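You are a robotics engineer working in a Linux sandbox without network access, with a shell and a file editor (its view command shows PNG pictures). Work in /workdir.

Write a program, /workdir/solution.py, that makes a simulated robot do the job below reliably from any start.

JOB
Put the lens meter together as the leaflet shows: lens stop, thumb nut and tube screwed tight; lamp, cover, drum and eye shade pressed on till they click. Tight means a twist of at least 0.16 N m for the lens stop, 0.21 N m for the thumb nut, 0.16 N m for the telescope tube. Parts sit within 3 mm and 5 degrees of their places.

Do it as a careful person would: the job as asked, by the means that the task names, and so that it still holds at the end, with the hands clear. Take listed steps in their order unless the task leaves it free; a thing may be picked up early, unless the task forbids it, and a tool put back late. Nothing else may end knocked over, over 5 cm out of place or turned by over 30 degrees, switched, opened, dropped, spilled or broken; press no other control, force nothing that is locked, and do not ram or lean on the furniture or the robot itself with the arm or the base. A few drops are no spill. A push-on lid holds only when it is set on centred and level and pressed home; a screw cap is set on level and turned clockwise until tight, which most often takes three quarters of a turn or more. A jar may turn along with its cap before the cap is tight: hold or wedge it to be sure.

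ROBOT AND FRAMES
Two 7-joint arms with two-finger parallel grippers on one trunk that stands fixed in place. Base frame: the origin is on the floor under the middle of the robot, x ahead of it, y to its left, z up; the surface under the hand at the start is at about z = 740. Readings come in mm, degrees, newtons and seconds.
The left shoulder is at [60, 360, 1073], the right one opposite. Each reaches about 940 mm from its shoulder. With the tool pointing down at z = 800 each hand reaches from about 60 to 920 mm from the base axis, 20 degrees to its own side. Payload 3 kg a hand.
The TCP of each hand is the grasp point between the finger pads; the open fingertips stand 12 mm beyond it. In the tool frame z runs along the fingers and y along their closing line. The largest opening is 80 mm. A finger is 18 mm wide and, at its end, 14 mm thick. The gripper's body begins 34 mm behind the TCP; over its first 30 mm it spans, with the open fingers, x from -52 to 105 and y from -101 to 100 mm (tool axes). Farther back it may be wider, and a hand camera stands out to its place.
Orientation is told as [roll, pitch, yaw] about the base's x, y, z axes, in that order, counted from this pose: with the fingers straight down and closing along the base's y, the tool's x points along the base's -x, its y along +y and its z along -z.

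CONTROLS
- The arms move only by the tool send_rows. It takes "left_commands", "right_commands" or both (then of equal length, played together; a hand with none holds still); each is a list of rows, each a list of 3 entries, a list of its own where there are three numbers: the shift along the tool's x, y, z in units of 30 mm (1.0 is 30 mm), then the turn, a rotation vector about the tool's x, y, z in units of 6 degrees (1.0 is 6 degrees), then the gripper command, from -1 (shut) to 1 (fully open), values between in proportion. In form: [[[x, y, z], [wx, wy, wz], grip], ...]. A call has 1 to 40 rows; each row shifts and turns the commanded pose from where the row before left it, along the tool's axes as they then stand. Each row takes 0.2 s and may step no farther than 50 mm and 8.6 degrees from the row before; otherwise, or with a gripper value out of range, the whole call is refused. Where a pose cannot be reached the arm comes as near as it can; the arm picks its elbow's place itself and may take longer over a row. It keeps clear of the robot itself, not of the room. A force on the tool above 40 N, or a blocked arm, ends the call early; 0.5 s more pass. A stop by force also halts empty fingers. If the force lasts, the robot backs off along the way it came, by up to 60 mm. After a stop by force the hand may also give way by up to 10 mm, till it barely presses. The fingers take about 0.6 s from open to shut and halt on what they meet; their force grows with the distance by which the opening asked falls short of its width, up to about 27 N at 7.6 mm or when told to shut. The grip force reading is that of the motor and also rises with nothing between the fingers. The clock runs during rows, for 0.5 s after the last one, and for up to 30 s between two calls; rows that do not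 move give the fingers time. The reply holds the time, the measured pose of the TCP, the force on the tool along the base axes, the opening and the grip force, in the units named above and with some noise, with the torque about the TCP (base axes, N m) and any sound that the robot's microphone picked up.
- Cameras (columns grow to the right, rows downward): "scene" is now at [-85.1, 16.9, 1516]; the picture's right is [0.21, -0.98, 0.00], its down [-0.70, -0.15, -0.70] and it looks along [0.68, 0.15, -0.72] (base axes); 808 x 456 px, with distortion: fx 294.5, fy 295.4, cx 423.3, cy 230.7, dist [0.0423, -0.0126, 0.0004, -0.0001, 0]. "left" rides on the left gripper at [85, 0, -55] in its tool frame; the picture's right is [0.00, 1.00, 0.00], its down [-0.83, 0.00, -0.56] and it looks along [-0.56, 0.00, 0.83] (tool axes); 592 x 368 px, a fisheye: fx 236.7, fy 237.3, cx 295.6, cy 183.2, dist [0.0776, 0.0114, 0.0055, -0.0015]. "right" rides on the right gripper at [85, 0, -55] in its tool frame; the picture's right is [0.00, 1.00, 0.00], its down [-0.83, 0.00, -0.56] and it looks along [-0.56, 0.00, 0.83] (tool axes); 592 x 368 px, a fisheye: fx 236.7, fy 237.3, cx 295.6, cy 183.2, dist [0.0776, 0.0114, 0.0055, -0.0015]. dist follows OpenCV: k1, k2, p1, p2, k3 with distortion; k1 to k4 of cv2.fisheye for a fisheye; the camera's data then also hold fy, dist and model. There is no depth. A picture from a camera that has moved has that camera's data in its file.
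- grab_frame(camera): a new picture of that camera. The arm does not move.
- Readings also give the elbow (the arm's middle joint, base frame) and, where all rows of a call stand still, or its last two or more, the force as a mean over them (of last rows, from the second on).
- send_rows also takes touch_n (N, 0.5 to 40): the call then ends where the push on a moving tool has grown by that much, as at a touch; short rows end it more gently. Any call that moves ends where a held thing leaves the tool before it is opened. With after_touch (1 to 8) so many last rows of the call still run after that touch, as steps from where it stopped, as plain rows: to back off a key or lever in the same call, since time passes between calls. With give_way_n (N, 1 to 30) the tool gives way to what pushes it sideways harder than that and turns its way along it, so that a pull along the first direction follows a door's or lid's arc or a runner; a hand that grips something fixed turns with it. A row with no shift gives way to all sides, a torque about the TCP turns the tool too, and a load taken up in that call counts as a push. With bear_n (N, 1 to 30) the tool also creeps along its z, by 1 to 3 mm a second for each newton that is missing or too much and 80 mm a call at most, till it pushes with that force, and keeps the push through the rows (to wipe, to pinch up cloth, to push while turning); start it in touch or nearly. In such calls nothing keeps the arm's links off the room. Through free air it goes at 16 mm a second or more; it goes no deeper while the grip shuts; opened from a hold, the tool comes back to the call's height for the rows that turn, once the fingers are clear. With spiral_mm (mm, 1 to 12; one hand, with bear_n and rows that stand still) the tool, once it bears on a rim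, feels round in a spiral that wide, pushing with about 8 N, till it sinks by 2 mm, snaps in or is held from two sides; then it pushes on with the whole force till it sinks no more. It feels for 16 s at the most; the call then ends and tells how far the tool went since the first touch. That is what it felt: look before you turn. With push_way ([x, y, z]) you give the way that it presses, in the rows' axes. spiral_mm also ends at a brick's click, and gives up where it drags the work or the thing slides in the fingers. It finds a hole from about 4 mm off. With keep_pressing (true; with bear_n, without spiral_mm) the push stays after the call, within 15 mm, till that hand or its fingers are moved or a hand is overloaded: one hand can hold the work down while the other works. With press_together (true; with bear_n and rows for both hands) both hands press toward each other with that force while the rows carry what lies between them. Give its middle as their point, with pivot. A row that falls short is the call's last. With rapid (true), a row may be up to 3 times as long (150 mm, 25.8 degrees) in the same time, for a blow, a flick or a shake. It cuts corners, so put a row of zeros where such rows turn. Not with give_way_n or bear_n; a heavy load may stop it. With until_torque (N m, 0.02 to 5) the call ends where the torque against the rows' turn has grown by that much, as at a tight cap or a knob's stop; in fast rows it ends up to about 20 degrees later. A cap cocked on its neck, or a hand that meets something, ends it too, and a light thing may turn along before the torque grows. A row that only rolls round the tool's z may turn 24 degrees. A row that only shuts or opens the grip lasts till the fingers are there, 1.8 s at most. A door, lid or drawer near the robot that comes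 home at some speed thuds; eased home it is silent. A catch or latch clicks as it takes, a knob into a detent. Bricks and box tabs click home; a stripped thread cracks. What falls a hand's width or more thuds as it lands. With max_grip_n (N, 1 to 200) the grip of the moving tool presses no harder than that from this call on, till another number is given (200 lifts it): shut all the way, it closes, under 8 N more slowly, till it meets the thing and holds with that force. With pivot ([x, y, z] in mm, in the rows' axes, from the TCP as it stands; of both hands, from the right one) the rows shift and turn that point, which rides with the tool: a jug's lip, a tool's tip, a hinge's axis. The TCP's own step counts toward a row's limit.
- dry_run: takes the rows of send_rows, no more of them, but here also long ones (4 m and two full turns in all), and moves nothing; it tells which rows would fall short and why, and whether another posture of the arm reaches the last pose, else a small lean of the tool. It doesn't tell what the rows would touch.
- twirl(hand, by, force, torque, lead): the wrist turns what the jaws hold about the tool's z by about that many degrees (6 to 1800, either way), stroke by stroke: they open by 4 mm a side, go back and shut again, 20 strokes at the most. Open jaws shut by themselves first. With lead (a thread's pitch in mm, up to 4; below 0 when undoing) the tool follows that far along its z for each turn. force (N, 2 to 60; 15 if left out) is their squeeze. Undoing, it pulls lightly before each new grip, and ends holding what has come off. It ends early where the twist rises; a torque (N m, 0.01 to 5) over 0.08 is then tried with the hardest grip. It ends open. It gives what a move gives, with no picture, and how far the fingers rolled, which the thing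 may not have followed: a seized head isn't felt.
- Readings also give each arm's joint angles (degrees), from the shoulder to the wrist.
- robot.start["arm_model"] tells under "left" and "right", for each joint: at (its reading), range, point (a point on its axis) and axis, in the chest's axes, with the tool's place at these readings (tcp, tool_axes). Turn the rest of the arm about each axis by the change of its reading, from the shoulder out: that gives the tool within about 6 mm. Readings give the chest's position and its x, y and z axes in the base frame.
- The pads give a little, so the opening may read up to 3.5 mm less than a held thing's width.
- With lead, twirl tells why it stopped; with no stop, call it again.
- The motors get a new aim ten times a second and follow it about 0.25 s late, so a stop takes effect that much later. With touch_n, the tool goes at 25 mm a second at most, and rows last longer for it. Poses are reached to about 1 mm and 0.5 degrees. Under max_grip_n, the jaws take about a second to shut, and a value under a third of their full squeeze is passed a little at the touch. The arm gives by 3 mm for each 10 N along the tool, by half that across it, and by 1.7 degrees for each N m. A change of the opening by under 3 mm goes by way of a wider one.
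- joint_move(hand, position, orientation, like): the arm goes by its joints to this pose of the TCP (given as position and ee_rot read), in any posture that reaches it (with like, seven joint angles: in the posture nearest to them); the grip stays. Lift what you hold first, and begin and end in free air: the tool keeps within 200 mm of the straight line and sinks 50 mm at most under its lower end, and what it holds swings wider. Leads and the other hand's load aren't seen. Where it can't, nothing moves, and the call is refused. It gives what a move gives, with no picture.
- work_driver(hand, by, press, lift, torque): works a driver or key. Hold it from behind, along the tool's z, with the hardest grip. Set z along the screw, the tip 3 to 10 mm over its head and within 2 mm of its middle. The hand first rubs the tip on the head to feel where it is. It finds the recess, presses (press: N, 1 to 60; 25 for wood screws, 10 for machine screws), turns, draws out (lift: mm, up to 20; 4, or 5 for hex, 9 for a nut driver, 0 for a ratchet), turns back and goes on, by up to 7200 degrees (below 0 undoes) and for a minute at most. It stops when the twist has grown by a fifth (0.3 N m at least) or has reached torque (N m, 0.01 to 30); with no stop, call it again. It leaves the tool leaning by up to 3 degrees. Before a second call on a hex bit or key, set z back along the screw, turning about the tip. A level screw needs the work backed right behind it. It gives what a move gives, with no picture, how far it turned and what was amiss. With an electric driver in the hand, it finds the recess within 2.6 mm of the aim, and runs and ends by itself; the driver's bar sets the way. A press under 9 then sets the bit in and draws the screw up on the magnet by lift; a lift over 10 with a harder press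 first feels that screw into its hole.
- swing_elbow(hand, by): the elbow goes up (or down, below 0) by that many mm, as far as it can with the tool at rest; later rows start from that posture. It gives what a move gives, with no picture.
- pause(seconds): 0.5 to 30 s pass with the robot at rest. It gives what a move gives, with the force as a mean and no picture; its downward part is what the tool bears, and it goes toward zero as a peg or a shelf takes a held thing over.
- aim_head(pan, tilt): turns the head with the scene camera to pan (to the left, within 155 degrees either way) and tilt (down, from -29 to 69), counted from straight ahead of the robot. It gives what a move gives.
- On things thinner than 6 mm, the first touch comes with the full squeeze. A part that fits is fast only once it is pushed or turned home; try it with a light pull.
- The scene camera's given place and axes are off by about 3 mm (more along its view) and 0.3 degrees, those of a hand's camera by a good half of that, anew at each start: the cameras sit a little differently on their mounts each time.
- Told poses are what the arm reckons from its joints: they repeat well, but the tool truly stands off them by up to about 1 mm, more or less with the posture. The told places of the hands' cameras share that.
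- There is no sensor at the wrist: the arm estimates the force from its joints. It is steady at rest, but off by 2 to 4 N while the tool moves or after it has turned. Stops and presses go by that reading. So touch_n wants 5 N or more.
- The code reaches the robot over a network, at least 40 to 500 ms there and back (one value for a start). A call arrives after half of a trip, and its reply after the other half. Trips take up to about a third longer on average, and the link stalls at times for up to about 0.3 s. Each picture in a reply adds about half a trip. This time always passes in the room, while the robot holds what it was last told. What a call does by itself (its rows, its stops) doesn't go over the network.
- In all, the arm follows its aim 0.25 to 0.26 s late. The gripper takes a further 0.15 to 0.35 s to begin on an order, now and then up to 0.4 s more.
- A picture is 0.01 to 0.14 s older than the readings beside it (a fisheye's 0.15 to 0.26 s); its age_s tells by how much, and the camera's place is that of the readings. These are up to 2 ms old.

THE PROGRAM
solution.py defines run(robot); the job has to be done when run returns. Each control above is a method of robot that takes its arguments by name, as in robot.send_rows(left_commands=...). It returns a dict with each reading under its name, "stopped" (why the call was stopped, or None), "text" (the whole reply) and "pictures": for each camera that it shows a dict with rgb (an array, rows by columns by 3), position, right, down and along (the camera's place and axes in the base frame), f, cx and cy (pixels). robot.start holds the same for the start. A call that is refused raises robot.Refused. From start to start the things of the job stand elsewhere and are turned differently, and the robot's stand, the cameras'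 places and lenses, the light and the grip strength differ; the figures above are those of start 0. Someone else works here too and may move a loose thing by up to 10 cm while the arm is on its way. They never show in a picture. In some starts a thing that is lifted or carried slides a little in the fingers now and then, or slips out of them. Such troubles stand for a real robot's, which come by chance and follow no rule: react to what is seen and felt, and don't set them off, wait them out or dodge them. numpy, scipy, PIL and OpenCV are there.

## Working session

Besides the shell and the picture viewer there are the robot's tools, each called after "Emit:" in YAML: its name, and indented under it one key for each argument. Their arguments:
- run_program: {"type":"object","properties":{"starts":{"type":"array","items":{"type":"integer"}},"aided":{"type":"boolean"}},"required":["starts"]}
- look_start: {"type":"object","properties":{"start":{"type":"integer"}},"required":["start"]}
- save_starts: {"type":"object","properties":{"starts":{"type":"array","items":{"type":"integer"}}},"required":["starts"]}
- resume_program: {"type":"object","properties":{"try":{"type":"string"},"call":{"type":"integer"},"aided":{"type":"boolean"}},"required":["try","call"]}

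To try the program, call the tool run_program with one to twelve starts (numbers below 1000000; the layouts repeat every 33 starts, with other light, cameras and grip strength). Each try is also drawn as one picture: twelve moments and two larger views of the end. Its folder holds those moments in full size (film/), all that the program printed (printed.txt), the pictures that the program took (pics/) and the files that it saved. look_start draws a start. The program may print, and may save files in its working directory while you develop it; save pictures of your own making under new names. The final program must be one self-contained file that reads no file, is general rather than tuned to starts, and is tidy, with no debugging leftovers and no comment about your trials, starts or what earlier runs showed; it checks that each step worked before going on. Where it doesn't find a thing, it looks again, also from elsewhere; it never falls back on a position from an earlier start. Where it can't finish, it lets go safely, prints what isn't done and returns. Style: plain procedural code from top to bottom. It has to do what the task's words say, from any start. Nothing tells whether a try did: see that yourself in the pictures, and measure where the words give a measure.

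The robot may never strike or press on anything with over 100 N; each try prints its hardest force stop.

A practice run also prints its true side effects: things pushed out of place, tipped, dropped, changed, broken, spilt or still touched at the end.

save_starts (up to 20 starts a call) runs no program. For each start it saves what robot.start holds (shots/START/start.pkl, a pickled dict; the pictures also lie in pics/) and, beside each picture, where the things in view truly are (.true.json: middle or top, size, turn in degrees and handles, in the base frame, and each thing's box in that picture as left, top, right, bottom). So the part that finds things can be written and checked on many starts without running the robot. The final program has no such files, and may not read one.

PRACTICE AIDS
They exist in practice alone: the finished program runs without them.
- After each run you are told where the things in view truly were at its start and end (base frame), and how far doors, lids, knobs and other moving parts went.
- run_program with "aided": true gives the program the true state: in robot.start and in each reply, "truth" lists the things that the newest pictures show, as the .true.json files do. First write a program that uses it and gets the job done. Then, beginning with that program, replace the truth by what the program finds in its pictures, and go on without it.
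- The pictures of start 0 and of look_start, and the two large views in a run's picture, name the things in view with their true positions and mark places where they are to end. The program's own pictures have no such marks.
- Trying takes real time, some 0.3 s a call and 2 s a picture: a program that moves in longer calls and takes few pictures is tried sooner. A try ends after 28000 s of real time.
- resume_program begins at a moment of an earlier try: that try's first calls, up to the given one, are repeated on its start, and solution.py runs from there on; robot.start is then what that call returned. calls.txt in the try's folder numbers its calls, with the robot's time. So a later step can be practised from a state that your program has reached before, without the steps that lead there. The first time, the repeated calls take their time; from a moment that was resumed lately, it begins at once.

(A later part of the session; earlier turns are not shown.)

```bash
cd /workdir && sed -n 972,1432p solution.py
```

```text
# ---------------------------------------------------------------- moving

HANDS = ("left", "right")


class Setback(Exception):
    """A step went otherwise than planned."""


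def call(control, **arguments):
    try:
        reply = getattr(NOW["robot"], control)(**arguments)
    except NOW["robot"].Refused as refusal:
        raise Setback(f"the robot refused a move ({refusal})") from refusal
    NOW["reading"] = reply
    NOW["heard"] += " " + str(reply.get("heard", ""))
    return reply


def reading(hand, what):
    return np.array(NOW["reading"][f"{hand}_{what}"], float)


def tool(hand):
    pose = shift(*reading(hand, "position"))
    pose[:3, :3] = Rotation.from_euler("xyz", reading(hand, "ee_rot"), degrees=True).as_matrix()
    return pose @ DOWN


def look(hand):
    picture = NOW["robot"].grab_frame(camera=hand)["pictures"][hand]
    view = make_view(hand, picture, tool(hand), float(reading(hand, "gripper_width")))
    return view


def way(start, end, shares, spin=0.0):
    """Poses at shares of the straight way between two; of the turn, spin goes about the vertical."""
    rest = turn_of(inverse(start) @ turn(z=-spin) @ end)
    poses = np.array([turn(z=spin * share) @ start @ turn(*rest * share) for share in shares])
    poses[:, :3, 3] = start[:3, 3] + np.outer(shares, (end - start)[:3, 3])
    return poses


def eased(start, end, spin=0.0):
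    """A way, cut into rows, that starts and ends gently."""
    distance = apart(start, end)[0]
    angle = np.hypot(spin, apart(start, turn(z=-spin) @ end)[1])
    count = int(np.ceil(max(distance / 30, angle / 5, 0.55 * np.sqrt(distance), 1)))
    return list(way(start, end, (1 - np.cos(np.pi * np.arange(1, count + 1) / count)) / 2, spin))


def rows_through(hand, poses):
    steps = [inverse(one) @ two for one, two in zip([NOW["aim"][hand], *poses], poses)]
    grip = float(np.clip(NOW["opening"][hand] / 40 - 1, -1, 1))
    return [[(step[:3, 3] / 30).tolist(), (turn_of(step) / 6).tolist(), grip] for step in steps]


def play(hand, poses, **options):
    """Send the tool through the poses, one a row; give why it stopped early, if it did."""
    for first in range(0, len(poses), 40):
        some = poses[first:first + 40]
        reply = call("send_rows", **{f"{hand}_commands": rows_through(hand, some)}, **options)
        stopped = reply["stopped"] or ("out of reach" if any("out of reach" in name for name in reply) else None)
        NOW["aim"][hand] = tool(hand) if stopped else some[-1]
        if NOW["load"] and abs(reading(hand, "gripper_width") - NOW["load"]["width"]) > 4:
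            raise Setback(f"the {NOW['load']['kind']} slipped")
        if stopped:
            return stopped
    return None


def follow(hand, poses):
    """Move through free air, where the measured pose also tells where the commanded one lies."""
    stopped = play(hand, poses + poses[-1:])
    distance, angle = apart(tool(hand), poses[-1])
    NOW["aim"][hand] = way(NOW["aim"][hand], tool(hand), [0.2 if distance < 2 and angle < 1 else 1])[0]
    if stopped:
        play(hand, [shift(*np.clip(reading(hand, "wrist_force") / 2, -15, 15)) @ NOW["aim"][hand]])
    if stopped or distance > 8 or angle > 4:
        NOW["failed"][hand].append(poses[-1])
        raise Setback(f"the {hand} hand did not get where it was sent")


def push(hand, depth, force, step=2.0):
    """Go straight down (or up, below 0) by up to depth, till the push has grown by the force; tell whether it did."""
    start, count = NOW["aim"][hand], int(abs(depth) / step) + 1
    stopped = play(hand, [shift(z=-depth * (i + 1) / count) @ start for i in range(count)], touch_n=force)
    if stopped and "line" in stopped:
        NOW["aim"][hand] = shift(z=tool(hand)[2, 3] - start[2, 3]) @ start
    return bool(stopped)


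def glide(hand, pose):
    follow(hand, eased(NOW["aim"][hand], pose))


def rise(hand, height):
    """Go straight up into free air, and take the pose reached there for the commanded one."""
    play(hand, eased(NOW["aim"][hand], shift(z=height) @ NOW["aim"][hand]))
    if apart(NOW["aim"][hand], tool(hand))[0] > 1.5:
        NOW["aim"][hand] = tool(hand)


def set_fingers(hand, opening, **options):
    NOW["opening"][hand] = opening
    for _ in range(3):
        if not play(hand, [NOW["aim"][hand]] * 2, **options):
            break


def legs_through(hand, stops):
    """Legs of start, end and spin that lead by the stops, over all that stands there; none if the wall is too near."""
    heights, load = relief()[-1], NOW["load"]
    heights[heights > TABLE_Z + 500] = TABLE_Z
    points = np.vstack([skin(HAND, 12), fingers(80), fingers(20)])
    if load:
        points = np.vstack([points, carry(load["held"], corners(load["kind"]))])
    legs, at = [], NOW["aim"][hand]
    for start, end in zip([at, *stops], stops):
        spin = wound(hand, end) - wound(hand, start)
        path = way(start, end, np.linspace(0, 1, 50), spin)
        behind = [carry(inverse(NOW["mat"]) @ pose, points)[:, 0].max() for pose in path]
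        if max(behind) > max(WALL - 10, behind[0], behind[-1]) + 2:
            return []
        level = (path[:, 2, 3] + sunk(heights, path, points)).max() + 18
        up, over = [shift(z=max(0, level - pose[2, 3])) @ pose for pose in (start, end)]
        legs, at = legs + [(at, up, 0), (up, over, spin)], over
    return legs + [(at, stops[-1], 0)]


def falls_short(hand, legs):
    poses = []
    for start, end, spin in legs:
        poses += list(way(start, end, np.linspace(0, 1, int(abs(spin) / 30) + 3)[1:], spin))
    reply = NOW["robot"].dry_run(**{f"{hand}_commands": rows_through(hand, poses)})
    return bool(reply.get(f"{hand} hand would fall short"))


def along(legs):
    return [pose for leg in legs for pose in eased(*leg)]


def easy_pose(hand, heading, yaw, reach, height):
    """The tool pointing down, so far out from the shoulder."""
    return shift(*shoulder(hand)[:2], height) @ turn(z=heading) @ shift(reach) @ turn(z=yaw - heading) @ DOWN


def drawn_in(hand, pose, reach, height):
    """An easy pose on the same side as this one, with about the same yaw."""
    heading = side_of(hand) * np.clip(side_of(hand) * bearing(hand, pose), -55, 75)
    middle_yaw = heading - 45 * side_of(hand)
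    return easy_pose(hand, heading, np.clip(wound(hand, pose), middle_yaw - 145, middle_yaw + 145), reach, height)


def move_joints(hand, pose, like):
    turned = Rotation.from_matrix((pose @ DOWN)[:3, :3]).as_euler("xyz", degrees=True)
    call("joint_move", hand=hand, position=pose[:3, 3].tolist(), orientation=turned.tolist(), like=like.tolist())
    NOW["aim"][hand] = tool(hand)


def relax(hand):
    """Make the measured pose the commanded one, so that the hand presses on nothing."""
    with contextlib.suppress(Setback):
        move_joints(hand, tool(hand), reading(hand, "joint angles"))


def unwind(hand):
    """Bring the arm, high over the bench, back to its plain posture."""
    pose = drawn_in(hand, NOW["aim"][hand], 540, 1070)
    for _ in range(3):
        if play(hand, along(legs_through(hand, [pose]))) != "out of reach":
            break
        call("swing_elbow", hand=hand, by=-25)
    if tool(hand)[2, 3] > 1020:
        move_joints(hand, pose, postures(hand, pose[None])[0][0])


def travel(hand, goal, opening=None):
    """Go up as far as needed, across and down to the goal; by way of easy poses where the straight way won't do.

    The fingers take the new opening once they are clear of everything.
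    """
    for attempt in range(2):
        if attempt or abs(reading(hand, "joint angles")[2]) > 80:
            unwind(hand)
        for stops in [], [drawn_in(hand, pose, 620, max(pose[2, 3], 860)) for pose in (NOW["aim"][hand], goal)]:
            legs = legs_through(hand, [*stops, goal])
            if legs and not falls_short(hand, legs):
                if opening and opening != NOW["opening"][hand]:
                    play(hand, eased(*legs.pop(0)))
                    NOW["opening"][hand] = opening
                follow(hand, along(legs))
                return
    NOW["failed"][hand].append(goal)
    raise Setback(f"the {hand} hand finds no way")


def parking(hand):
    return easy_pose(hand, 50 * side_of(hand), 5 * side_of(hand), 620, 1040)


def park(hand):
    if apart(NOW["aim"][hand], parking(hand))[0] > 20:
        travel(hand, parking(hand))


def take_turn(hand):
    """Get the other hand out of this one's way."""
    park(HANDS[hand == "left"])
    NOW["hand"] = hand


# ---------------------------------------------------------------- the leaflet's steps

# The part, its seat in the base's frame, and the height at which it first meets the meter.
STEPS = [
    ("lamp", (0, -7, 52), 65),
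    ("battery", (-54, -69, 9), 43),
    ("battery", (-32, -69, 9), 43),
    ("wheel", (0, -7, 40), 77),
    ("cover", (-43, -69, 40), 59),
    ("drum", (-54, -11, 40), 51),
    ("stop", (0, -7, 53), 77),
    ("table", (0, 30, 88), 102),
    ("pad", (58, -42, 40), 45),
    ("arm", (58, 5, 72), 97),
    ("pin", (58, -23, 72), 84),
    ("pin", (58, -42, 72), 84),
    ("pin", (58, -61, 72), 84),
    ("bridge", (0, 71, 124.5), 167),
    ("nut", (0, 71, 150.5), 167),
    ("tube", (0, -7, 125), 134),
    ("eyepiece", (0, -7, 157), 170),
    ("shade", (0, -7, 183), 189),
]
PRESSED = {"lamp", "cover", "drum", "shade"}

# For each thread: the twist in N m that makes it tight, its length in turns, and the
# grips in N that run it down and that finish it.
THREADS = {"stop": (0.16, 3, 10, 15), "nut": (0.21, 6.3, 17, 32), "tube": (0.16, 3, 10, 15)}

# How far a felt twist may be off, and the least twist that slipping fingers give for each N of grip.
TWIST_NOISE = 0.15
TWIST_PER_NEWTON = 0.0075

# How far over its seat a part is let go: a thread is yet to be turned, and the others sink
# by themselves. The shade is pressed on only afterwards, since the eyepiece under it is loose.
LET_GO = {"wheel": 8, "stop": 6, "nut": 8, "tube": 6, "shade": 2.5}

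# How far the fingers stand apart to press on a part that has no top in its middle.
STRADDLE = {"wheel": 38, "arm": 13, "bridge": 20, "nut": 14, "tube": 20, "shade": 26}

# Where a part is held: x, y, least and greatest height, the closing line and the width there.
GRIPS = {
    "lamp": [(0, 0, 15, 24, "y", 16)],
    "battery": [(0, 0, 36, 48, "y", 14)],
    "wheel": [(0, 0, 3, 12, "y", 56)],
    "cover": [(x, 0, 7, 23, "y", 29) for x in (0, -18, 18)] + [(0, 0, 7, 23, "x", 53)],
    "drum": [(0, 0, 7, 20, "y", 33)],
    "stop": [(0, 0, 16, 29, "y", 33)],
    "table": [(x, 0, 3, 18, "y", 14) for x in (0, -25, 25, -45, 45, -48, 48)]
    + [(x, 0, 0, 18, "z", 18) for x in (0, -45, 45)],
    "pad": [(0, y, 6.6, 14, "x", 18) for y in (0, -10, 10)] + [(0, y, 2, 14, "x", 18) for y in (0, -21, 21)]
    + [(0, 0, low, 14, "y", 56) for low in (2, 6.6)],
    "arm": [(0, 0, 2.5, 20, "x", 20), (0, -30, 2.5, 12, "x", 16), (0, -64, 2.5, 12, "x", 16),
            (0, 0, 13.2, 20, "y", 20), (0, -30, 0, 12, "z", 12), (0, -64, 0, 12, "z", 12)],
    "pin": [(0, 0, 13.5, 25.6, "y", 10)],
    "bridge": [(0, 0, 12, 26, "y", 42), (0, -5, 10, 26, "x", 72), (0, -38, 2, 10, "x", 32),
               (0, -78, 2, 10, "x", 40)],
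    "tube": [(0, 0, 24, 45, "y", 32)],
    "nut": [(0, 0, 3, 15, "y", 29.5)],
    "eyepiece": [(0, 0, 15.5, 26, "y", 29.6)],
    "shade": [(0, 0, 2.5, 15, "y", 38)],
}

# Further holds, by which a part is only turned over or moved to more room.
SPARE_GRIPS = {
    "lamp": [(0, 0, 0, 24, "z", 24)],
    "battery": [(0, 0, 0, 12, "y", 14), (0, 0, 0, 48, "z", 48)],
    "wheel": [(-20, 0, 0, 12, "z", 12)],
    "drum": [(-5, 0, 0, 20, "z", 20)],
    "stop": [(0, 0, 0, 13, "y", 33), (-4, 0, 0, 45, "z", 45)],
    "pin": [(0, 0, 0, 25.6, "z", 25.6)],
    "tube": [(0, 0, 9, 22, "y", 32), (-8, 0, 0, 45, "z", 45)],
    "nut": [(-3, 0, 0, 15, "z", 15)],
    "eyepiece": [(-4, 0, 0, 32, "z", 32)],
    "shade": [(-14, 0, 0, 15, "z", 15)],
}
CLOSING = {"x": turn(z=90), "y": np.eye(4), "z": turn(x=90)}

# The hand leans about its closing line by these angles from any side of a part.
LEANS = (0, 8, 16, 24, 32, 41, 49, 58, 66, 74, 82)
SLANTS = list(itertools.product((-32, -24, -16, -8, 0, 8, 16, 24, 32), (-25, 0, 25)))

# The lines of the mat, by their x, on which parts are set down.
MAT_LINES = range(-110, 130, 15)

NO_MOVE = {"costs": [np.inf], "least": 0}

# ---------------------------------------------------------------- choosing grips


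def spins(count):
    return np.array([turn(z=360 * i / count) for i in range(count)])


def like_poses(kind, pose):
    """The poses in which a part looks as it does in this one, with the same side up."""
    if abs(pose[2, 2]) < 0.99 or kind in LOPSIDED:
        return pose[None]
    return pose @ spins(36 if kind in ROUND else 2)


def grip_cost(kind, grip, hold):
    """A cost that grows as the pads cover less of a hold; infinite if the hand meets the part elsewhere."""
    x, y, low, high, _, width = hold
    across, along, deep = carry(inverse(grip), corners(kind)).T
    if np.any((deep < -31) | ((abs(across) < 10) & (abs(along) > width / 2 + 1) & (deep < 12.5))):
        return np.inf
    across, _, deep = carry(inverse(grip), np.linspace((x, y, low), (x, y, high), 40)).T
    covered = np.mean((abs(across) < 9) & (abs(deep - 2.5) < 9.5)) * (high - low)
    lever = np.linalg.norm(middle(kind)[:2] - [x, y])
    return np.inf if covered < 4 else max(0, 9 - covered) / 2 + lever / 20 + max(0, width - 56) / 8


def grips(kind, source, target, seats=False, slants=((0, 0),)):
    """The ways to hold a part from above in two poses, of which the second may be its seat, as a table of columns.

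    "grip" is the tool's pose in the part's frame. "onset" is the same before the fingers shut; it
    differs by a slant, a roll and a swivel, that the part gives in to as it is squeezed.
    """
    found, leans = [], np.add.outer((0, 90, 180, 270), LEANS).ravel()
    x, y, low, high, *line = GRIPS[kind][0]
    spare = [] if seats else SPARE_GRIPS.get(kind, []) + [(x, y, low + off, high + off, *line) for off in (-7, 7)]
    for hold, flip, lean in itertools.product(GRIPS[kind] + spare, (0, 180), leans):
        x, y, low, high, closing, width = hold
        centre = shift(x, y, (low + high) / 2)
        facing = CLOSING[closing] @ turn(z=flip) @ turn(y=lean) @ DOWN
        axes = np.array([(pose @ facing)[2, :3] for pose in (source, target)])
        if np.any(abs(axes[:, 1]) > (0.65, 0.22)) or axes[:, 2].max() > -0.1:
            continue
        tilt = np.degrees(np.arccos(np.minimum(1, -axes[:, 2]))).mean()
        for roll, swivel in slants:
            up, skew = source[2, :3], np.hypot(roll, swivel * (not even(kind, source)))
            slant = centre @ turn(*up * swivel) @ turn(*np.cross(up, facing[:3, 1]) * roll) @ inverse(centre)
            grip, opening = centre @ facing, min(80, width + 9 + 4 * round(skew / 10))
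            tips = lattice((-9, 9), (-opening / 2 - 14, opening / 2 + 14), 12)
            for pose, bent, least in 2 * [(source, slant, -99), (target, np.eye(4), low if seats else -99)]:
                floor = max((corners(kind) @ pose[2, :3]).min() + 1.3, least)
                lift = max(0, floor - (carry(bent @ grip, tips) @ pose[2, :3]).min())
                grip = shift(*pose[2, :3] * lift / np.cos(np.radians(roll))) @ grip
            cost = grip_cost(kind, grip, hold) + tilt / 13 + skew / 4 + 4 * (hold in spare)
            if cost < np.inf:
                found.append((grip, slant @ grip, width, opening, cost))
    return dict(zip(("grip", "onset", "width", "opening", "cost"), map(np.array, zip(*found))))


def holds(maps, poses, tools, openings):
    """What it costs each hand to have each of the tool poses, given in a part's frame, at each pose of the part."""
    tools = poses.reshape(-1, 4, 4) @ tools[:, None]
    costs = np.zeros((len(HANDS), *tools.shape[:2]))
    for opening in set(openings):
        some = np.broadcast_to((openings == opening)[:, None], tools.shape[:2])
        costs[:, some] = crowding(maps, tools[some], opening)
    free = np.isfinite(costs[0])
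    if free.any():
        costs[:, free] += [strain(hand, maps, tools[free]) for hand in HANDS]
    return costs.reshape(*costs.shape[:2], *poses.shape[:2])


def cheapest(choices, costs, count):
    costs = costs.min((0, 2, 3)) + choices["cost"]
    kept = costs.argsort()[:np.clip(np.isfinite(costs).sum(), 1, count)]
    return {name: column[kept] for name, column in choices.items()}


def best_move(kind, maps, sources, targets, onward, slants=((0, 0),)):
    """The cheapest way to take a part from a source to a target, and what it costs from each source.

    Both are rows of like poses; onward is the cost that remains from each target, or None at the seat.
    """
    choices = grips(kind, sources[0, 0], targets[0, 0], onward is None, slants)
    if not choices:
        return dict(NO_MOVE, costs=np.full(len(sources), np.inf))
    if len(sources) == 1 < len(targets):
        choices = cheapest(choices, holds(maps, sources, choices["onset"], choices["opening"]), 16)
    if len(targets) == 1 < len(sources):
        choices = cheapest(choices, holds(maps, targets, choices["grip"], choices["width"] + 6), 16)
    puts = holds(maps, targets, choices["grip"], choices["width"] + 6) + choices["cost"][:, None, None]
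    steepness = np.degrees(np.arccos(np.clip(-choices["grip"][:, 2, 2], -1, 1)))
    puts += np.maximum(0, steepness - 40)[:, None, None] / 2 if onward is None else onward[:, None]
    costs = holds(maps, sources, choices["onset"], choices["opening"]) + puts.min((2, 3), keepdims=True)
    costs[int(NOW["hand"] == "left")] += 0.3
    hand, grip, *source = np.unravel_index(costs.argmin(), costs.shape)
    return {"costs": costs.min((0, 1, 3)), "least": puts.min(), "hand": HANDS[hand], "seats": onward is None,
            "from": sources[tuple(source)], "to": targets.reshape(-1, 4, 4)[puts[hand, grip].argmin()],
            **{name: column[grip] for name, column in choices.items()}}


def free_spots(kind, maps, xs, count):
    """The roomiest places for a part on the lines of the mat with these x."""
    spots = carry(NOW["mat"], lattice(xs, np.arange(-330, 331, 15))).reshape(-1, 3)
    room, tall = [cv2.distanceTransform(np.uint8(maps[0] <= TABLE_Z + height), cv2.DIST_L2, 3)[cells(spots)]
                  for height in (1, 60)]
    room -= np.linalg.norm(corners(kind) - middle(kind), axis=1).max()
    merit = np.minimum(room, 60) / 20 + np.minimum(tall, 150) / 40 - np.where(room < 8, np.inf, 0)
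    for hand in HANDS:
        reach = np.linalg.norm(spots - shoulder(hand), axis=1)
        merit -= np.clip(reach - 720, 0, 150) / 100 + np.maximum(520 - reach, 0) / 50
    found = []
    while len(found) < count and np.isfinite(merit.max()):
        found.append(spots[merit.argmax()])
        merit[np.linalg.norm(spots - found[-1], axis=1) < 130] = -np.inf
    return found


def spread_over(kind, rest, spots):
    """Rows of like poses for a part in a rest, on each of the spots and turned every way."""
    rest = shift(*-carry(rest, middle(kind))[:2]) @ rest
    yaws = spins(36)[:36 // len(like_poses(kind, rest)):2]
    return np.array([like_poses(kind, shift(*spot) @ yaw @ rest) for spot in spots for yaw in yaws])


def stations(kind, pose, maps):
    """Where a part may be set down on its way, upright first: for each rest, rows of like poses."""
    standing_up, *lying = rests(kind)
    spots, useful = free_spots(kind, maps, MAT_LINES, 3), [standing_up]
    if pose[2, 2] < 0.8:
        spots = spots[:2] + free_spots(kind, maps, [-136], 2)
        if not grips(kind, pose, standing_up):
            useful += [rest for rest in lying if grips(kind, rest, standing_up) and grips(kind, pose, rest)]
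        useful.append(max(lying, key=lambda rest: rest[2, :3] @ pose[2, :3]))
    return [spread_over(kind, rest, spots) for rest in useful if spots]


def cost_of(move):
    return move["costs"][0]


def plan(part, seat, due=True):
    """The best move of a part: to its seat if it is due, or to a rest from where it gets there; else None."""
    kind, pose, maps = part["kind"], part["pose"], relief(but=part)
    here = like_poses(kind, pose)[None]
    goals = [(like_poses(kind, NOW["base"] @ shift(*seat) @ shift(z=LET_GO.get(kind, 0)))[None], None)]
    lies_flat = nearest_rest(kind, pose)[2, :3] @ pose[2, :3] > 0.9995
    best = best_move(kind, maps, here, *goals[0]) if due and lies_flat else NO_MOVE
    if not cost_of(best) < min(best["least"] + 5, 11):
        for there in stations(kind, pose, maps):
            goals.append((there, 3 + np.min([best_move(kind, maps, there, *goal)["costs"] for goal in goals], 0)))
            best = min(best, best_move(kind, maps, here, *goals[-1]), key=cost_of)
    if cost_of(best) > 24 and goals[1:]:
        best = min(best, best_move(kind, maps, here, *goals[-1], SLANTS), key=cost_of)
    return best if cost_of(best) < np.inf else None


# ---------------------------------------------------------------- looking over the bench

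# Spots of the mat, from left to right, over which a hand takes its first and its further pictures.
FIRST_SPOTS = [(-85, 270), (40, 200), (-85, 0), (40, -200), (-85, -290)]
FURTHER_SPOTS = [(0, 460), (-170, 330), (230, 230), (-170, 0), (170, 0), (120, -230), (-170, -330), (50, -480)]
```

```bash
cd /workdir && sed -n 1432,1640p solution.py; tail -22 solution.py
```

```text
# Spots of the meter that a hand looks at for a part that fell onto it.
METER_SPOTS = [(0, -48, 50), (-58, 45, 55), (58, 50, 55), (0, 35, 145)]


def wake(robot):
    """Note how the robot stands; give the views that it starts with."""
    start = robot.start
    chest = shift(*start["chest position"])
    chest[:3, :3] = np.array(start["chest axes"]).T
    NOW.update(robot=robot, reading=start, chest=chest, creases={}, cast={}, hand="left", load=None, heard="",
               mat=None, base=None, loose=[], traces=[], placed=None, fitted=[], undone=[],
               opening={hand: 80 for hand in HANDS}, failed={hand: [] for hand in HANDS})
    NOW["aim"] = {hand: tool(hand) for hand in HANDS}
    NOW["arms"] = {hand: dict(start["arm_model"][hand], tool=inverse(chest) @ tool(hand)) for hand in HANDS}
    views = [make_view(name, picture, NOW["aim"].get(name, told_pose(picture)), 80)
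             for name, picture in start["pictures"].items()]
    NOW["mount"] = {view["name"]: inverse(view["tool"]) @ told_pose(view) for view in views}
    return views


def head_views():
    """Pictures from the head to both sides, with the hands out of the way."""
    views = []
    for hand in HANDS:
        glide(hand, parking(hand))
    for pan in (30, -30, 0):
        call("aim_head", pan=pan, tilt=45)
        picture = NOW["robot"].grab_frame(camera="scene")["pictures"]["scene"]
        views.append(make_view("scene", picture, told_pose(picture), 80))
    return views


def views_from(stands):
    """A picture from each of the hands and tool poses that can be reached."""
    views = []
    for hand, pose in stands:
        try:
            take_turn(hand)
            travel(hand, pose, 80)
            views.append(look(hand))
        except Setback as setback:
            print(f"Setback: {setback}.")
            rise(hand, 40)
    return views


def overview():
    poses = [shift(*carry(NOW["mat"], (*spot, 250))) @ DOWN for spot in FIRST_SPOTS]
    lefts = np.clip(sum(pose[1, 3] > 0 for pose in poses), 1, len(poses) - 1)
    lifts = np.maximum(0, sunk(relief()[-1], np.array(poses), fingers(80)) + 30)
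    return views_from((HANDS[int(i >= lefts)], shift(z=lifts[i]) @ pose) for i, pose in enumerate(poses))


def viewpoints(point, height, count):
    """Hands and tool poses, at least so high over a point, that show it from different sides."""
    maps, screens = relief(), standing()
    leans, lifts, yaws = np.array(list(itertools.product((0, -20, 20), (0, 50, 110), range(0, 360, 20)))).T
    poses = np.array([shift(*point) @ turn(z=yaw) @ turn(y=-lean) @ shift(z=height + lift) @ DOWN
                      for lean, lift, yaw in zip(leans, lifts, yaws)])
    rays = unit((poses @ NOW["mount"]["left"])[:, :3, 3] - point)
    hidden = np.any([cast(solids, pose, point, rays)[1] >= 0 for solids, pose in screens], 0)
    costs = np.array([trouble(hand, maps, poses, 80) for hand in HANDS])
    costs += 3 * crowding(maps, shift(z=-15) @ poses, 80) + lifts / 40 + abs(leans) / 20 + 30 * hidden
    stands = []
    while len(stands) < count and costs.min() < (20 if stands else 50):
        hand, best = np.unravel_index(costs.argmin(), costs.shape)
        stands.append((HANDS[hand], poses[best]))
        costs += np.interp(abs(wrapped(yaws - yaws[best])), (0, 40, 100), (30, 6, 0))
        costs[1 - hand] += 4
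    return sorted(stands, key=lambda stand: (stand[0], wound(*stand)))


def inside(solids, points):
    found = np.zeros(len(points), bool)
    for solid in solids:
        _, x, y, a, b, bottom, top, _ = solid
        east, north, up = abs(points - [x, y, (bottom + top) / 2]).T
        within = (east < a / 2) & (north < b / 2) if square(solid) else np.hypot(east, north) < (a + b) / 2
        found[within & (up < (top - bottom) / 2)] = not hollow(solid)
    return found


def taken(kind, pose):
    """Whether the room that a part needs at the pose is taken by the bench, the meter or a part already known."""
    low, high = corners(kind).min(0), corners(kind).max(0)
    points = np.array(list(itertools.product(*np.linspace(low + 1, high - 1, 12).T)))
    points = carry(pose, points[inside(SHAPES[kind], points)])
    return any(inside(solids, carry(inverse(at), points)).mean() > 0.2
               for solids, at in [(FIXTURES[:2], NOW["mat"]), *standing()])


def wanted():
    """The kinds of the parts that are neither on the meter nor known to lie anywhere."""
    kinds = [kind for kind, _, _ in STEPS[len(NOW["fitted"]) + (NOW["placed"] is not None):]]
    for part in NOW["loose"]:
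        kinds.remove(part["kind"])
    return kinds


def sightings(views, fallen, within=on_bench):
    """Score, kind and pose of what looks like a wanted part on the bench, upright or else fallen, best first."""
    found = []
    for kind in sorted(set(wanted())):
        poses = [shift(z=TABLE_Z) @ rest for rest in rests(kind)[:None if fallen else 1]]
        found += [(score, kind, pose) for score, pose in candidates(views, kind, poses, standing(), within)]
    return sorted(found, key=lambda entry: -entry[0])


def adopt(found, least):
    for score, kind, pose in sorted(found, key=lambda entry: -entry[0]):
        if score > least and kind in wanted() and not taken(kind, pose):
            NOW["loose"].append({"kind": kind, "pose": pose})


def close_sightings(views, point):
    """Like sightings, in close views around a point, for parts that lie in any way."""
    def within(place):
        return on_bench(place) and np.linalg.norm((place - point)[:2]) < 100

    screens = standing()
    found = [(kind, pose) for score, kind, pose in sightings(views, True, within) if score > 0.3]
    askew = [(kind, pose) for kind in sorted(set(wanted())) for pose in tumbled(views, kind, screens, within)]
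    found += [(kind, freed(views, kind, pose, screens, (5, 4, 3, 2, 1.5))) for kind, pose in found + askew]
    found = [(evidence(views, kind, pose, screens), kind, pose) for kind, pose in found]
    return [(score, kind, settled(views, kind, pose)) for score, kind, pose in found if score > 0.35]


def search(leads):
    """Look closely at each lead, a kind and a point, while that kind is wanted."""
    visited = []
    for kind, point in leads:
        if kind in wanted() and all(np.linalg.norm(point - old) > 45 for old in visited):
            visited.append(point)
            views = views_from(viewpoints(point, 100, 3))
            found = close_sightings(views, point)
            adopt(found, 0.48)


def hints(views):
    """The strong and the weak leads that the views give."""
    found = [(score, kind, carry(pose, middle(kind))) for score, kind, pose in sightings(views, True)
             if score > 0.33 and not taken(kind, pose)]
    return [entry[1:] for entry in found if entry[0] > 0.5], [entry[1:] for entry in found if entry[0] <= 0.5][:5]


def find_base(views):
    found = [] if NOW["base"] is None else [refined(views, "base", NOW["base"], [])]
    if not found or found[0][0] < 0.5:
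        found += candidates(views, "base", [shift(z=TABLE_Z)], [])
    score, pose = max(found, key=lambda entry: entry[0], default=(0, None))
    if score < 0.35:
        raise Setback("the meter's base is not in sight")
    NOW["base"] = pose


def take_stock(views):
    """Check where the base and the loose parts are, and search for those that are missing."""
    find_base(views)
    for part in list(NOW["loose"]):
        score, pose = refined(views, part["kind"], part["pose"], standing(but=part), 3)
        if score < 0.45 or apart(pose, part["pose"])[0] > 5:
            forget(part)
    strong, weak = hints(views)
    on_meter = [(kind, carry(NOW["base"], spot)) for kind in wanted() for spot in METER_SPOTS]
    search(strong + NOW["traces"] + weak + on_meter)
    if wanted():
        points = carry(NOW["mat"], [(*spot, 20) for spot in FURTHER_SPOTS])
        stands = sorted([stand for point in points for stand in viewpoints(point, 200, 1)], key=lambda stand: stand[0])
        search(sum(hints(views_from(stands)), []))


def survey(views):
    """Find the mat, the base and the parts that stand ready."""
    NOW["mat"] = find_mat(views)
    if NOW["mat"] is None:
        NOW["mat"] = find_mat(head_views())
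    if NOW["mat"] is None:
        raise Setback("the work mat is not in sight")
    views = overview()
    if {view["name"] for view in views} != set(HANDS):
        raise Setback("the hands do not get over the mat")
    learn_cast(views)
    for hand in HANDS:
        calibrate([view for view in views if view["name"] == hand])
    NOW["mat"] = fit(SHAPES["mat"], NOW["mat"], views, [20, 20, 0, 0, 0, 3], (8, 5, 3, 2))[0]
    find_base(views)
    adopt(sightings(views, False), 0.5)
    if wanted():
        take_stock(views)


# ---------------------------------------------------------------- picking up and laying down


def pick(part, move):
    """Find a part exactly, from above and from close by, and take hold of it."""
    hand, kind, width = move["hand"], part["kind"], move["width"]
    screens, above = standing(but=part), shift(z=100) @ move["from"] @ move["onset"]
    take_turn(hand)
    travel(hand, above, 80 if sunk(relief()[-1], [above], fingers(80))[0] < -10 else move["opening"])
    forget(part)
    views = [look(hand)]
    score, pose = refined(views, kind, move["from"], screens)
    if presence(views[-1], kind, pose, screens) < 0.38:
        raise Setback(f"the {kind} is not where it was")
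    NOW["opening"][hand] = move["opening"]
    clear = carry(pose, corners(kind))[:, 2].max() + 18 - (pose @ move["onset"])[2, 3]
    glide(hand, shift(z=clear) @ pose @ move["onset"])
                if attempt:
                    take_stock(overview())
                fit_part(kind, seat, entry)
                break
            except Setback as setback:
                print(f"Setback: {setback}.")
                recover()
        else:
            raise Setback(f"the {kind} could not be fitted")


def run(robot):
    try:
        survey(wake(robot))
        assemble()
    except Setback as setback:
        print(f"Stopped: {setback}.")
    for hand in HANDS if NOW["mat"] is not None else ():
        with contextlib.suppress(Setback):
            park(hand)
    missing = [f"the {kind} is not fitted" for kind, _, _ in STEPS[len(NOW["fitted"]):]]
    print("Not done: " + "; ".join(NOW["undone"] + missing) + "." if NOW["undone"] + missing else "All done.")
```

```bash
cd /workdir && grep -n -B6 -A3 -i "force" runs/024_start77/log.txt | head -60; grep -n -B3 -A2 -i "force" runs/023_start41/log.txt runs/023_start48/log.txt | cut -c1-200 | head -30; cat dev/debug.py | head -90
```

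```text
35-battery #52 t=136.9 left pitch 0->-0 yaw 10->-9 w14 cost 1.1  
36-  above 0.74 [0.54 0.8 ]
37-  near 0.78 [0.41 0.31]
38-  width 13.1 off [-0.31  0.28  0.3 ] [ 0.   0.  -0.1]
39-  in hand 0.69 [-0.25  0.28 -0.27] 0.0 13.1
40-  base 0.82 [ 0.55 -0.78  0.24] [ 0.07 -0.04 -0.21]
41:    #69 the force on the tool passed its limit at 40 N (the readings are from after the stop); the commanded pose is now the measured one 
42-  down [ 0.09 -0.42 -0.79] [-0.5 -0.8  0. ]  
43-  seated 0.67 0.67 0.44 [ 0.  -0.7 -0.5]
44-battery #73 t=172.6 left pitch 0->-0 yaw -40->71 w14 cost 2.0  
45-  above 0.72 [0.07 0.91]
46-  near 0.73 [ 0.68 -0.05]
47-  width 12.9 off [ 0.37  0.14 -0.2 ] [-0.   0.1  0. ]
48-  in hand 0.66 [0.06 0.2  0.07] 0.0 12.9
49-  base 0.73 [-0.13  0.63 -0.32] [ 0.04 -0.23 -0.1 ]
50:    #88 the force on the tool passed its limit at 40 N (the readings are from after the stop); the commanded pose is now the measured one 
51-  down [-0.51  0.19 -0.41] [-0.5  1.1  0.4]  
52-  seated 0.75 0.75 0.44 [-0.7  0.  -2. ]
53-wheel #92 t=200.0 right pitch 16->16 yaw 30->-19 w56 cost 4.1  
runs/023_start41/log.txt-32-  width 13.1 off [ 0.4  -0.23  0.49] [-0.1 -0.1  0. ]
runs/023_start41/log.txt-33-  in hand 0.71 [-0.54  0.22 -0.6 ] 0.0 13.1
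runs/023_start41/log.txt-34-  base 0.82 [ 0.11  0.72 -0.34] [0.08 0.02 0.17]
runs/023_start41/log.txt:35:    #52 the force on the tool passed its limit at 40 N (the readings are from after the stop); the commanded pose is now the measured one 
runs/023_start41/log.txt-36-  down [ 0.76 -0.28  0.15] [2.8 1.  0.1]  
runs/023_start41/log.txt-37-  seated 0.71 0.71 0.44 [ 0.  -0.7 -0.5]
--
runs/023_start48/log.txt-45-  width 12.9 off [0.12 0.44 0.79] [-0.3  0.3  0.2]
runs/023_start48/log.txt-46-  in hand 0.69 [-0.25  0.2  -0.28] 0.0 12.9
runs/023_start48/log.txt-47-  base 0.71 [0.01 0.08 0.32] [ 0.12 -0.04 -0.11]
runs/023_start48/log.txt:48:    #79 the force on the tool passed its limit at 40 N (the readings are from after the stop); the commanded pose is now the measured one 
runs/023_start48/log.txt-49-  down [ 0.12 -1.07 -1.37] [-1.9 -1.9  2.7]  
runs/023_start48/log.txt-50-  seated 0.63 0.63 0.45 [ 0.  -0.7 -1.5]


# ================= dev only =================
import pickle as _pk, sys as _sys, time as _time, traceback as _tb, os as _os, glob as _glob
np.set_printoptions(precision=2, suppress=True, linewidth=200)
DEV = {"n": 0, "views": [], "k": 0}
def note(*a, quiet=False):
    quiet or print(*a, file=DEV["log"], flush=True); print(*a, file=DEV["full"], flush=True)
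_STD = ('stops so far','stopped','text','clock','pictures','truth','chest position','chest axes','head pan, tilt')
def note_reply(control, arguments, r):
    h = "left" if "left_commands" in arguments else "right" if "right_commands" in arguments else arguments.get("hand", NOW.get("hand") or "left")
    a = {k: (len(v) if k.endswith("commands") else np.round(v, 2).tolist() if not isinstance(v, (str, bool)) else v) for k, v in arguments.items()}
    extra = {k: v for k, v in r.items() if k not in _STD and not k.startswith(("left_", "right_", "stopped")) and "joints allow" not in k}
    print(f"      #{DEV['n']} {r['clock']} {control[:6]} {a} p{r[h+'_position']} r{r[h+'_ee_rot']} F{r[h+'_wrist_force']} T{r[h+'_wrist_torque']} w{r[h+'_gripper_width']} g{r[h+'_grip_force']} q{np.round(r[h+'_joint angles']).astype(int).tolist()}", r["stopped"] or "", extra or "", file=DEV["full"], flush=True)
    if extra or r["stopped"]: print(f"    #{DEV['n']}", (r["stopped"] or "").split("): ")[-1].replace("the force on the tool changed by as much as was asked", "touch").replace("the commanded pose now lies on the row's line, as far along as the tool got", "line"), extra or "", file=DEV["log"], flush=True)
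def note_miss(a, b): print("        miss", (a - b)[:3, 3], turn_of(a @ inverse(b)), file=DEV["full"], flush=True)
def note_view(view):
    view["n"] = DEV["n"]; view["truth"] = DEV.get("truth")
    DEV["views"].append(dict({k: v for k, v in view.items() if k != "rgb"}, rgb=cv2.imencode(".png", np.uint8(view["rgb"]), [cv2.IMWRITE_PNG_COMPRESSION, 1])[1]))
    with open("views.bin", "ab") as f: _pk.dump(DEV["views"][-1], f)
    DEV["views"][-1] = None
def show(view, tag, items):
    uv = np.vstack([outline(view, s, T, [own_hand(view)] + [o for o in items if o[1] is not T])[1] for s, T in items] + [np.zeros((0, 2))])
    last = outline(view, *items[-1], [])[1]
    DEV.setdefault("shows", []).append((view["n"], tag, uv, last, items))
def note_route(kind, p):
    A, B = p["from"] @ p["onset"], p["to"] @ p["grip"]
    pitch = lambda T: np.degrees(np.arctan2(-T[2, 0], -T[2, 2]))
    note(f"{kind} #{DEV['n']} t={NOW['reading']['clock']} {p['hand']} pitch {pitch(A):.0f}->{pitch(B):.0f} yaw {yaw_of(A):.0f}->{yaw_of(B):.0f} w{p['width']} cost {cost_of(p):.1f}", "" if np.allclose(p["grip"], p["onset"]) else "SLANT %s" % turn_of(p["onset"] @ inverse(p["grip"])).round(), "" if p["seats"] else "VIA %s" % p["to"][:2, 3])
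def note_part(tag, score, kind, pose): note(tag, kind, round(score, 2), carry(pose, middle(kind)).round(), "" if pose[2, 2] > 0.99 else "up %s" % pose[2, :3])
def final_look():
    try:
        views = views_from(viewpoints(carry(NOW["base"], (0, -20, 120)), 170, 2))
        for hand in HANDS: park(hand)
    except Exception: note(_tb.format_exc())
def checkpoint(tag, **more):
    _pk.dump(({k: v for k, v in NOW.items() if k not in ("robot", "creases")}, more), open(f"ck_{DEV['n']}.pkl", "wb"))
    print("checkpoint", tag, DEV["n"], file=DEV["full"], flush=True)
def resumed(robot):
    if robot.start["clock"] < 0.5: return False
    state, DEV["more"] = _pk.loads(RESUME)
    NOW.update(state, robot=robot, creases={}); DEV["n"] = RESUME_N
    for k, v in NOW.pop("camera fix", {}).items(): NOW["mount"][k] = NOW["mount"].get(k, v) @ v
    return True
class _Count:
    def __init__(self, robot): self._r = robot
    def __getattr__(self, k):
        v = getattr(self._r, k)
        if k in ("start", "Refused"): return v
        def f(**kw):
            DEV["n"] += 1
            r = v(**kw)
            if k == "grab_frame": DEV["truth"] = r.get("truth")
            return r
        return f
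_run = run
def run(robot):
    DEV["log"] = open("log.txt", "w"); DEV["full"] = open("full.txt", "w"); t = _time.time()
    try: _run(_Count(robot))
    except Exception: note(_tb.format_exc()); print("CRASH")
    note("END real", round(_time.time() - t), "cpu", round(_time.process_time()), "clock", NOW["reading"]["clock"], "calls", DEV["n"], "pics", len(DEV["views"]))
    _pk.dump((DEV["views"], DEV.get("shows", []), {k: v for k, v in NOW.items() if k not in ("robot", "creases")}), open("views.pkl", "wb"))
```

```bash
cd /workdir && cat dev/ed.py && sed -n 1,45p src/e_move.py && grep -n "dbg" src/a_model.py src/b_fit.py src/c_find.py src/d_room.py src/e_move.py src/f_plan.py src/g_survey.py && sed -n 155,203p src/g_survey.py; python -m pyflakes --version; python -m pycodestyle --version; python -m flake8 --version
```

```text
def sub(f,a,b):
    f='/workdir/src/'+f; s=open(f).read(); assert s.count(a)==1,(f,a,s.count(a)); open(f,'w').write(s.replace(a,b))
def span(f,a,z,b):
    "replace from a up to (not including) z"
    f='/workdir/src/'+f; s=open(f).read(); i=s.index(a); j=s.index(z,i+1) if z else len(s); open(f,'w').write(s[:i]+b+s[j:])
# ---------------------------------------------------------------- moving

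HANDS = ("left", "right")


class Setback(Exception):
    """A step went otherwise than planned."""


def call(control, **arguments):
    try:
        reply = getattr(NOW["robot"], control)(**arguments)
    except NOW["robot"].Refused as refusal:
        raise Setback(f"the robot refused a move ({refusal})") from refusal
    NOW["reading"] = reply
    NOW["heard"] += " " + str(reply.get("heard", ""))
    note_reply(control, arguments, reply)  #dbg
    return reply


def reading(hand, what):
    return np.array(NOW["reading"][f"{hand}_{what}"], float)


def tool(hand):
    pose = shift(*reading(hand, "position"))
    pose[:3, :3] = Rotation.from_euler("xyz", reading(hand, "ee_rot"), degrees=True).as_matrix()
    return pose @ DOWN


def look(hand):
    picture = NOW["robot"].grab_frame(camera=hand)["pictures"][hand]
    view = make_view(hand, picture, tool(hand), float(reading(hand, "gripper_width")))
    note_view(view)  #dbg
    return view


def way(start, end, shares, spin=0.0):
    """Poses at shares of the straight way between two; of the turn, spin goes about the vertical."""
    rest = turn_of(inverse(start) @ turn(z=-spin) @ end)
    poses = np.array([turn(z=spin * share) @ start @ turn(*rest * share) for share in shares])
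    poses[:, :3, 3] = start[:3, 3] + np.outer(shares, (end - start)[:3, 3])
    return poses


src/e_move.py:17:    note_reply(control, arguments, reply)  #dbg
src/e_move.py:34:    note_view(view)  #dbg
src/e_move.py:78:    note_miss(tool(hand), poses[-1])  #dbg
src/e_move.py:139:    [note("  dry", v[:200]) for k, v in reply.items() if "short" in k]  #dbg
src/g_survey.py:49:            note("VIEW SETBACK", setback)  #dbg
src/g_survey.py:120:            note_part("found", score, kind, pose)  #dbg
src/g_survey.py:141:            note("  inspect", point, DEV["n"])  #dbg
src/g_survey.py:145:            [note_part("     maybe", *f) for f in sorted(found, key=lambda e: -e[0])[:2]]  #dbg
src/g_survey.py:153:    [note("     lead", round(f[0], 2), *f[1:]) for f in found[:3]]  #dbg
src/g_survey.py:165:    note_part("found", score, "base", pose)  #dbg
src/g_survey.py:174:            note_part("  gone", score, part["kind"], pose)  #dbg
src/g_survey.py:183:    note("missing", wanted())  #dbg


def find_base(views):
    found = [] if NOW["base"] is None else [refined(views, "base", NOW["base"], [])]
    if not found or found[0][0] < 0.5:
        found += candidates(views, "base", [shift(z=TABLE_Z)], [])
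    score, pose = max(found, key=lambda entry: entry[0], default=(0, None))
    if score < 0.35:
        raise Setback("the meter's base is not in sight")
    NOW["base"] = pose
    note_part("found", score, "base", pose)  #dbg


def take_stock(views):
    """Check where the base and the loose parts are, and search for those that are missing."""
    find_base(views)
    for part in list(NOW["loose"]):
        score, pose = refined(views, part["kind"], part["pose"], standing(but=part), 3)
        if score < 0.45 or apart(pose, part["pose"])[0] > 5:
            note_part("  gone", score, part["kind"], pose)  #dbg
            forget(part)
    strong, weak = hints(views)
    on_meter = [(kind, carry(NOW["base"], spot)) for kind in wanted() for spot in METER_SPOTS]
    search(strong + NOW["traces"] + weak + on_meter)
    if wanted():
        points = carry(NOW["mat"], [(*spot, 20) for spot in FURTHER_SPOTS])
        stands = sorted([stand for point in points for stand in viewpoints(point, 200, 1)], key=lambda stand: stand[0])
        search(sum(hints(views_from(stands)), []))
    note("missing", wanted())  #dbg


def survey(views):
    """Find the mat, the base and the parts that stand ready."""
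    NOW["mat"] = find_mat(views)
    if NOW["mat"] is None:
        NOW["mat"] = find_mat(head_views())
    if NOW["mat"] is None:
        raise Setback("the work mat is not in sight")
    views = overview()
    if {view["name"] for view in views} != set(HANDS):
        raise Setback("the hands do not get over the mat")
    learn_cast(views)
    for hand in HANDS:
        calibrate([view for view in views if view["name"] == hand])
    NOW["mat"] = fit(SHAPES["mat"], NOW["mat"], views, [20, 20, 0, 0, 0, 3], (8, 5, 3, 2))[0]
    find_base(views)
    adopt(sightings(views, False), 0.5)
    if wanted():
        take_stock(views)
python3.13: No module named pyflakes
python3.13: No module named pycodestyle
python3.13: No module named flake8
```

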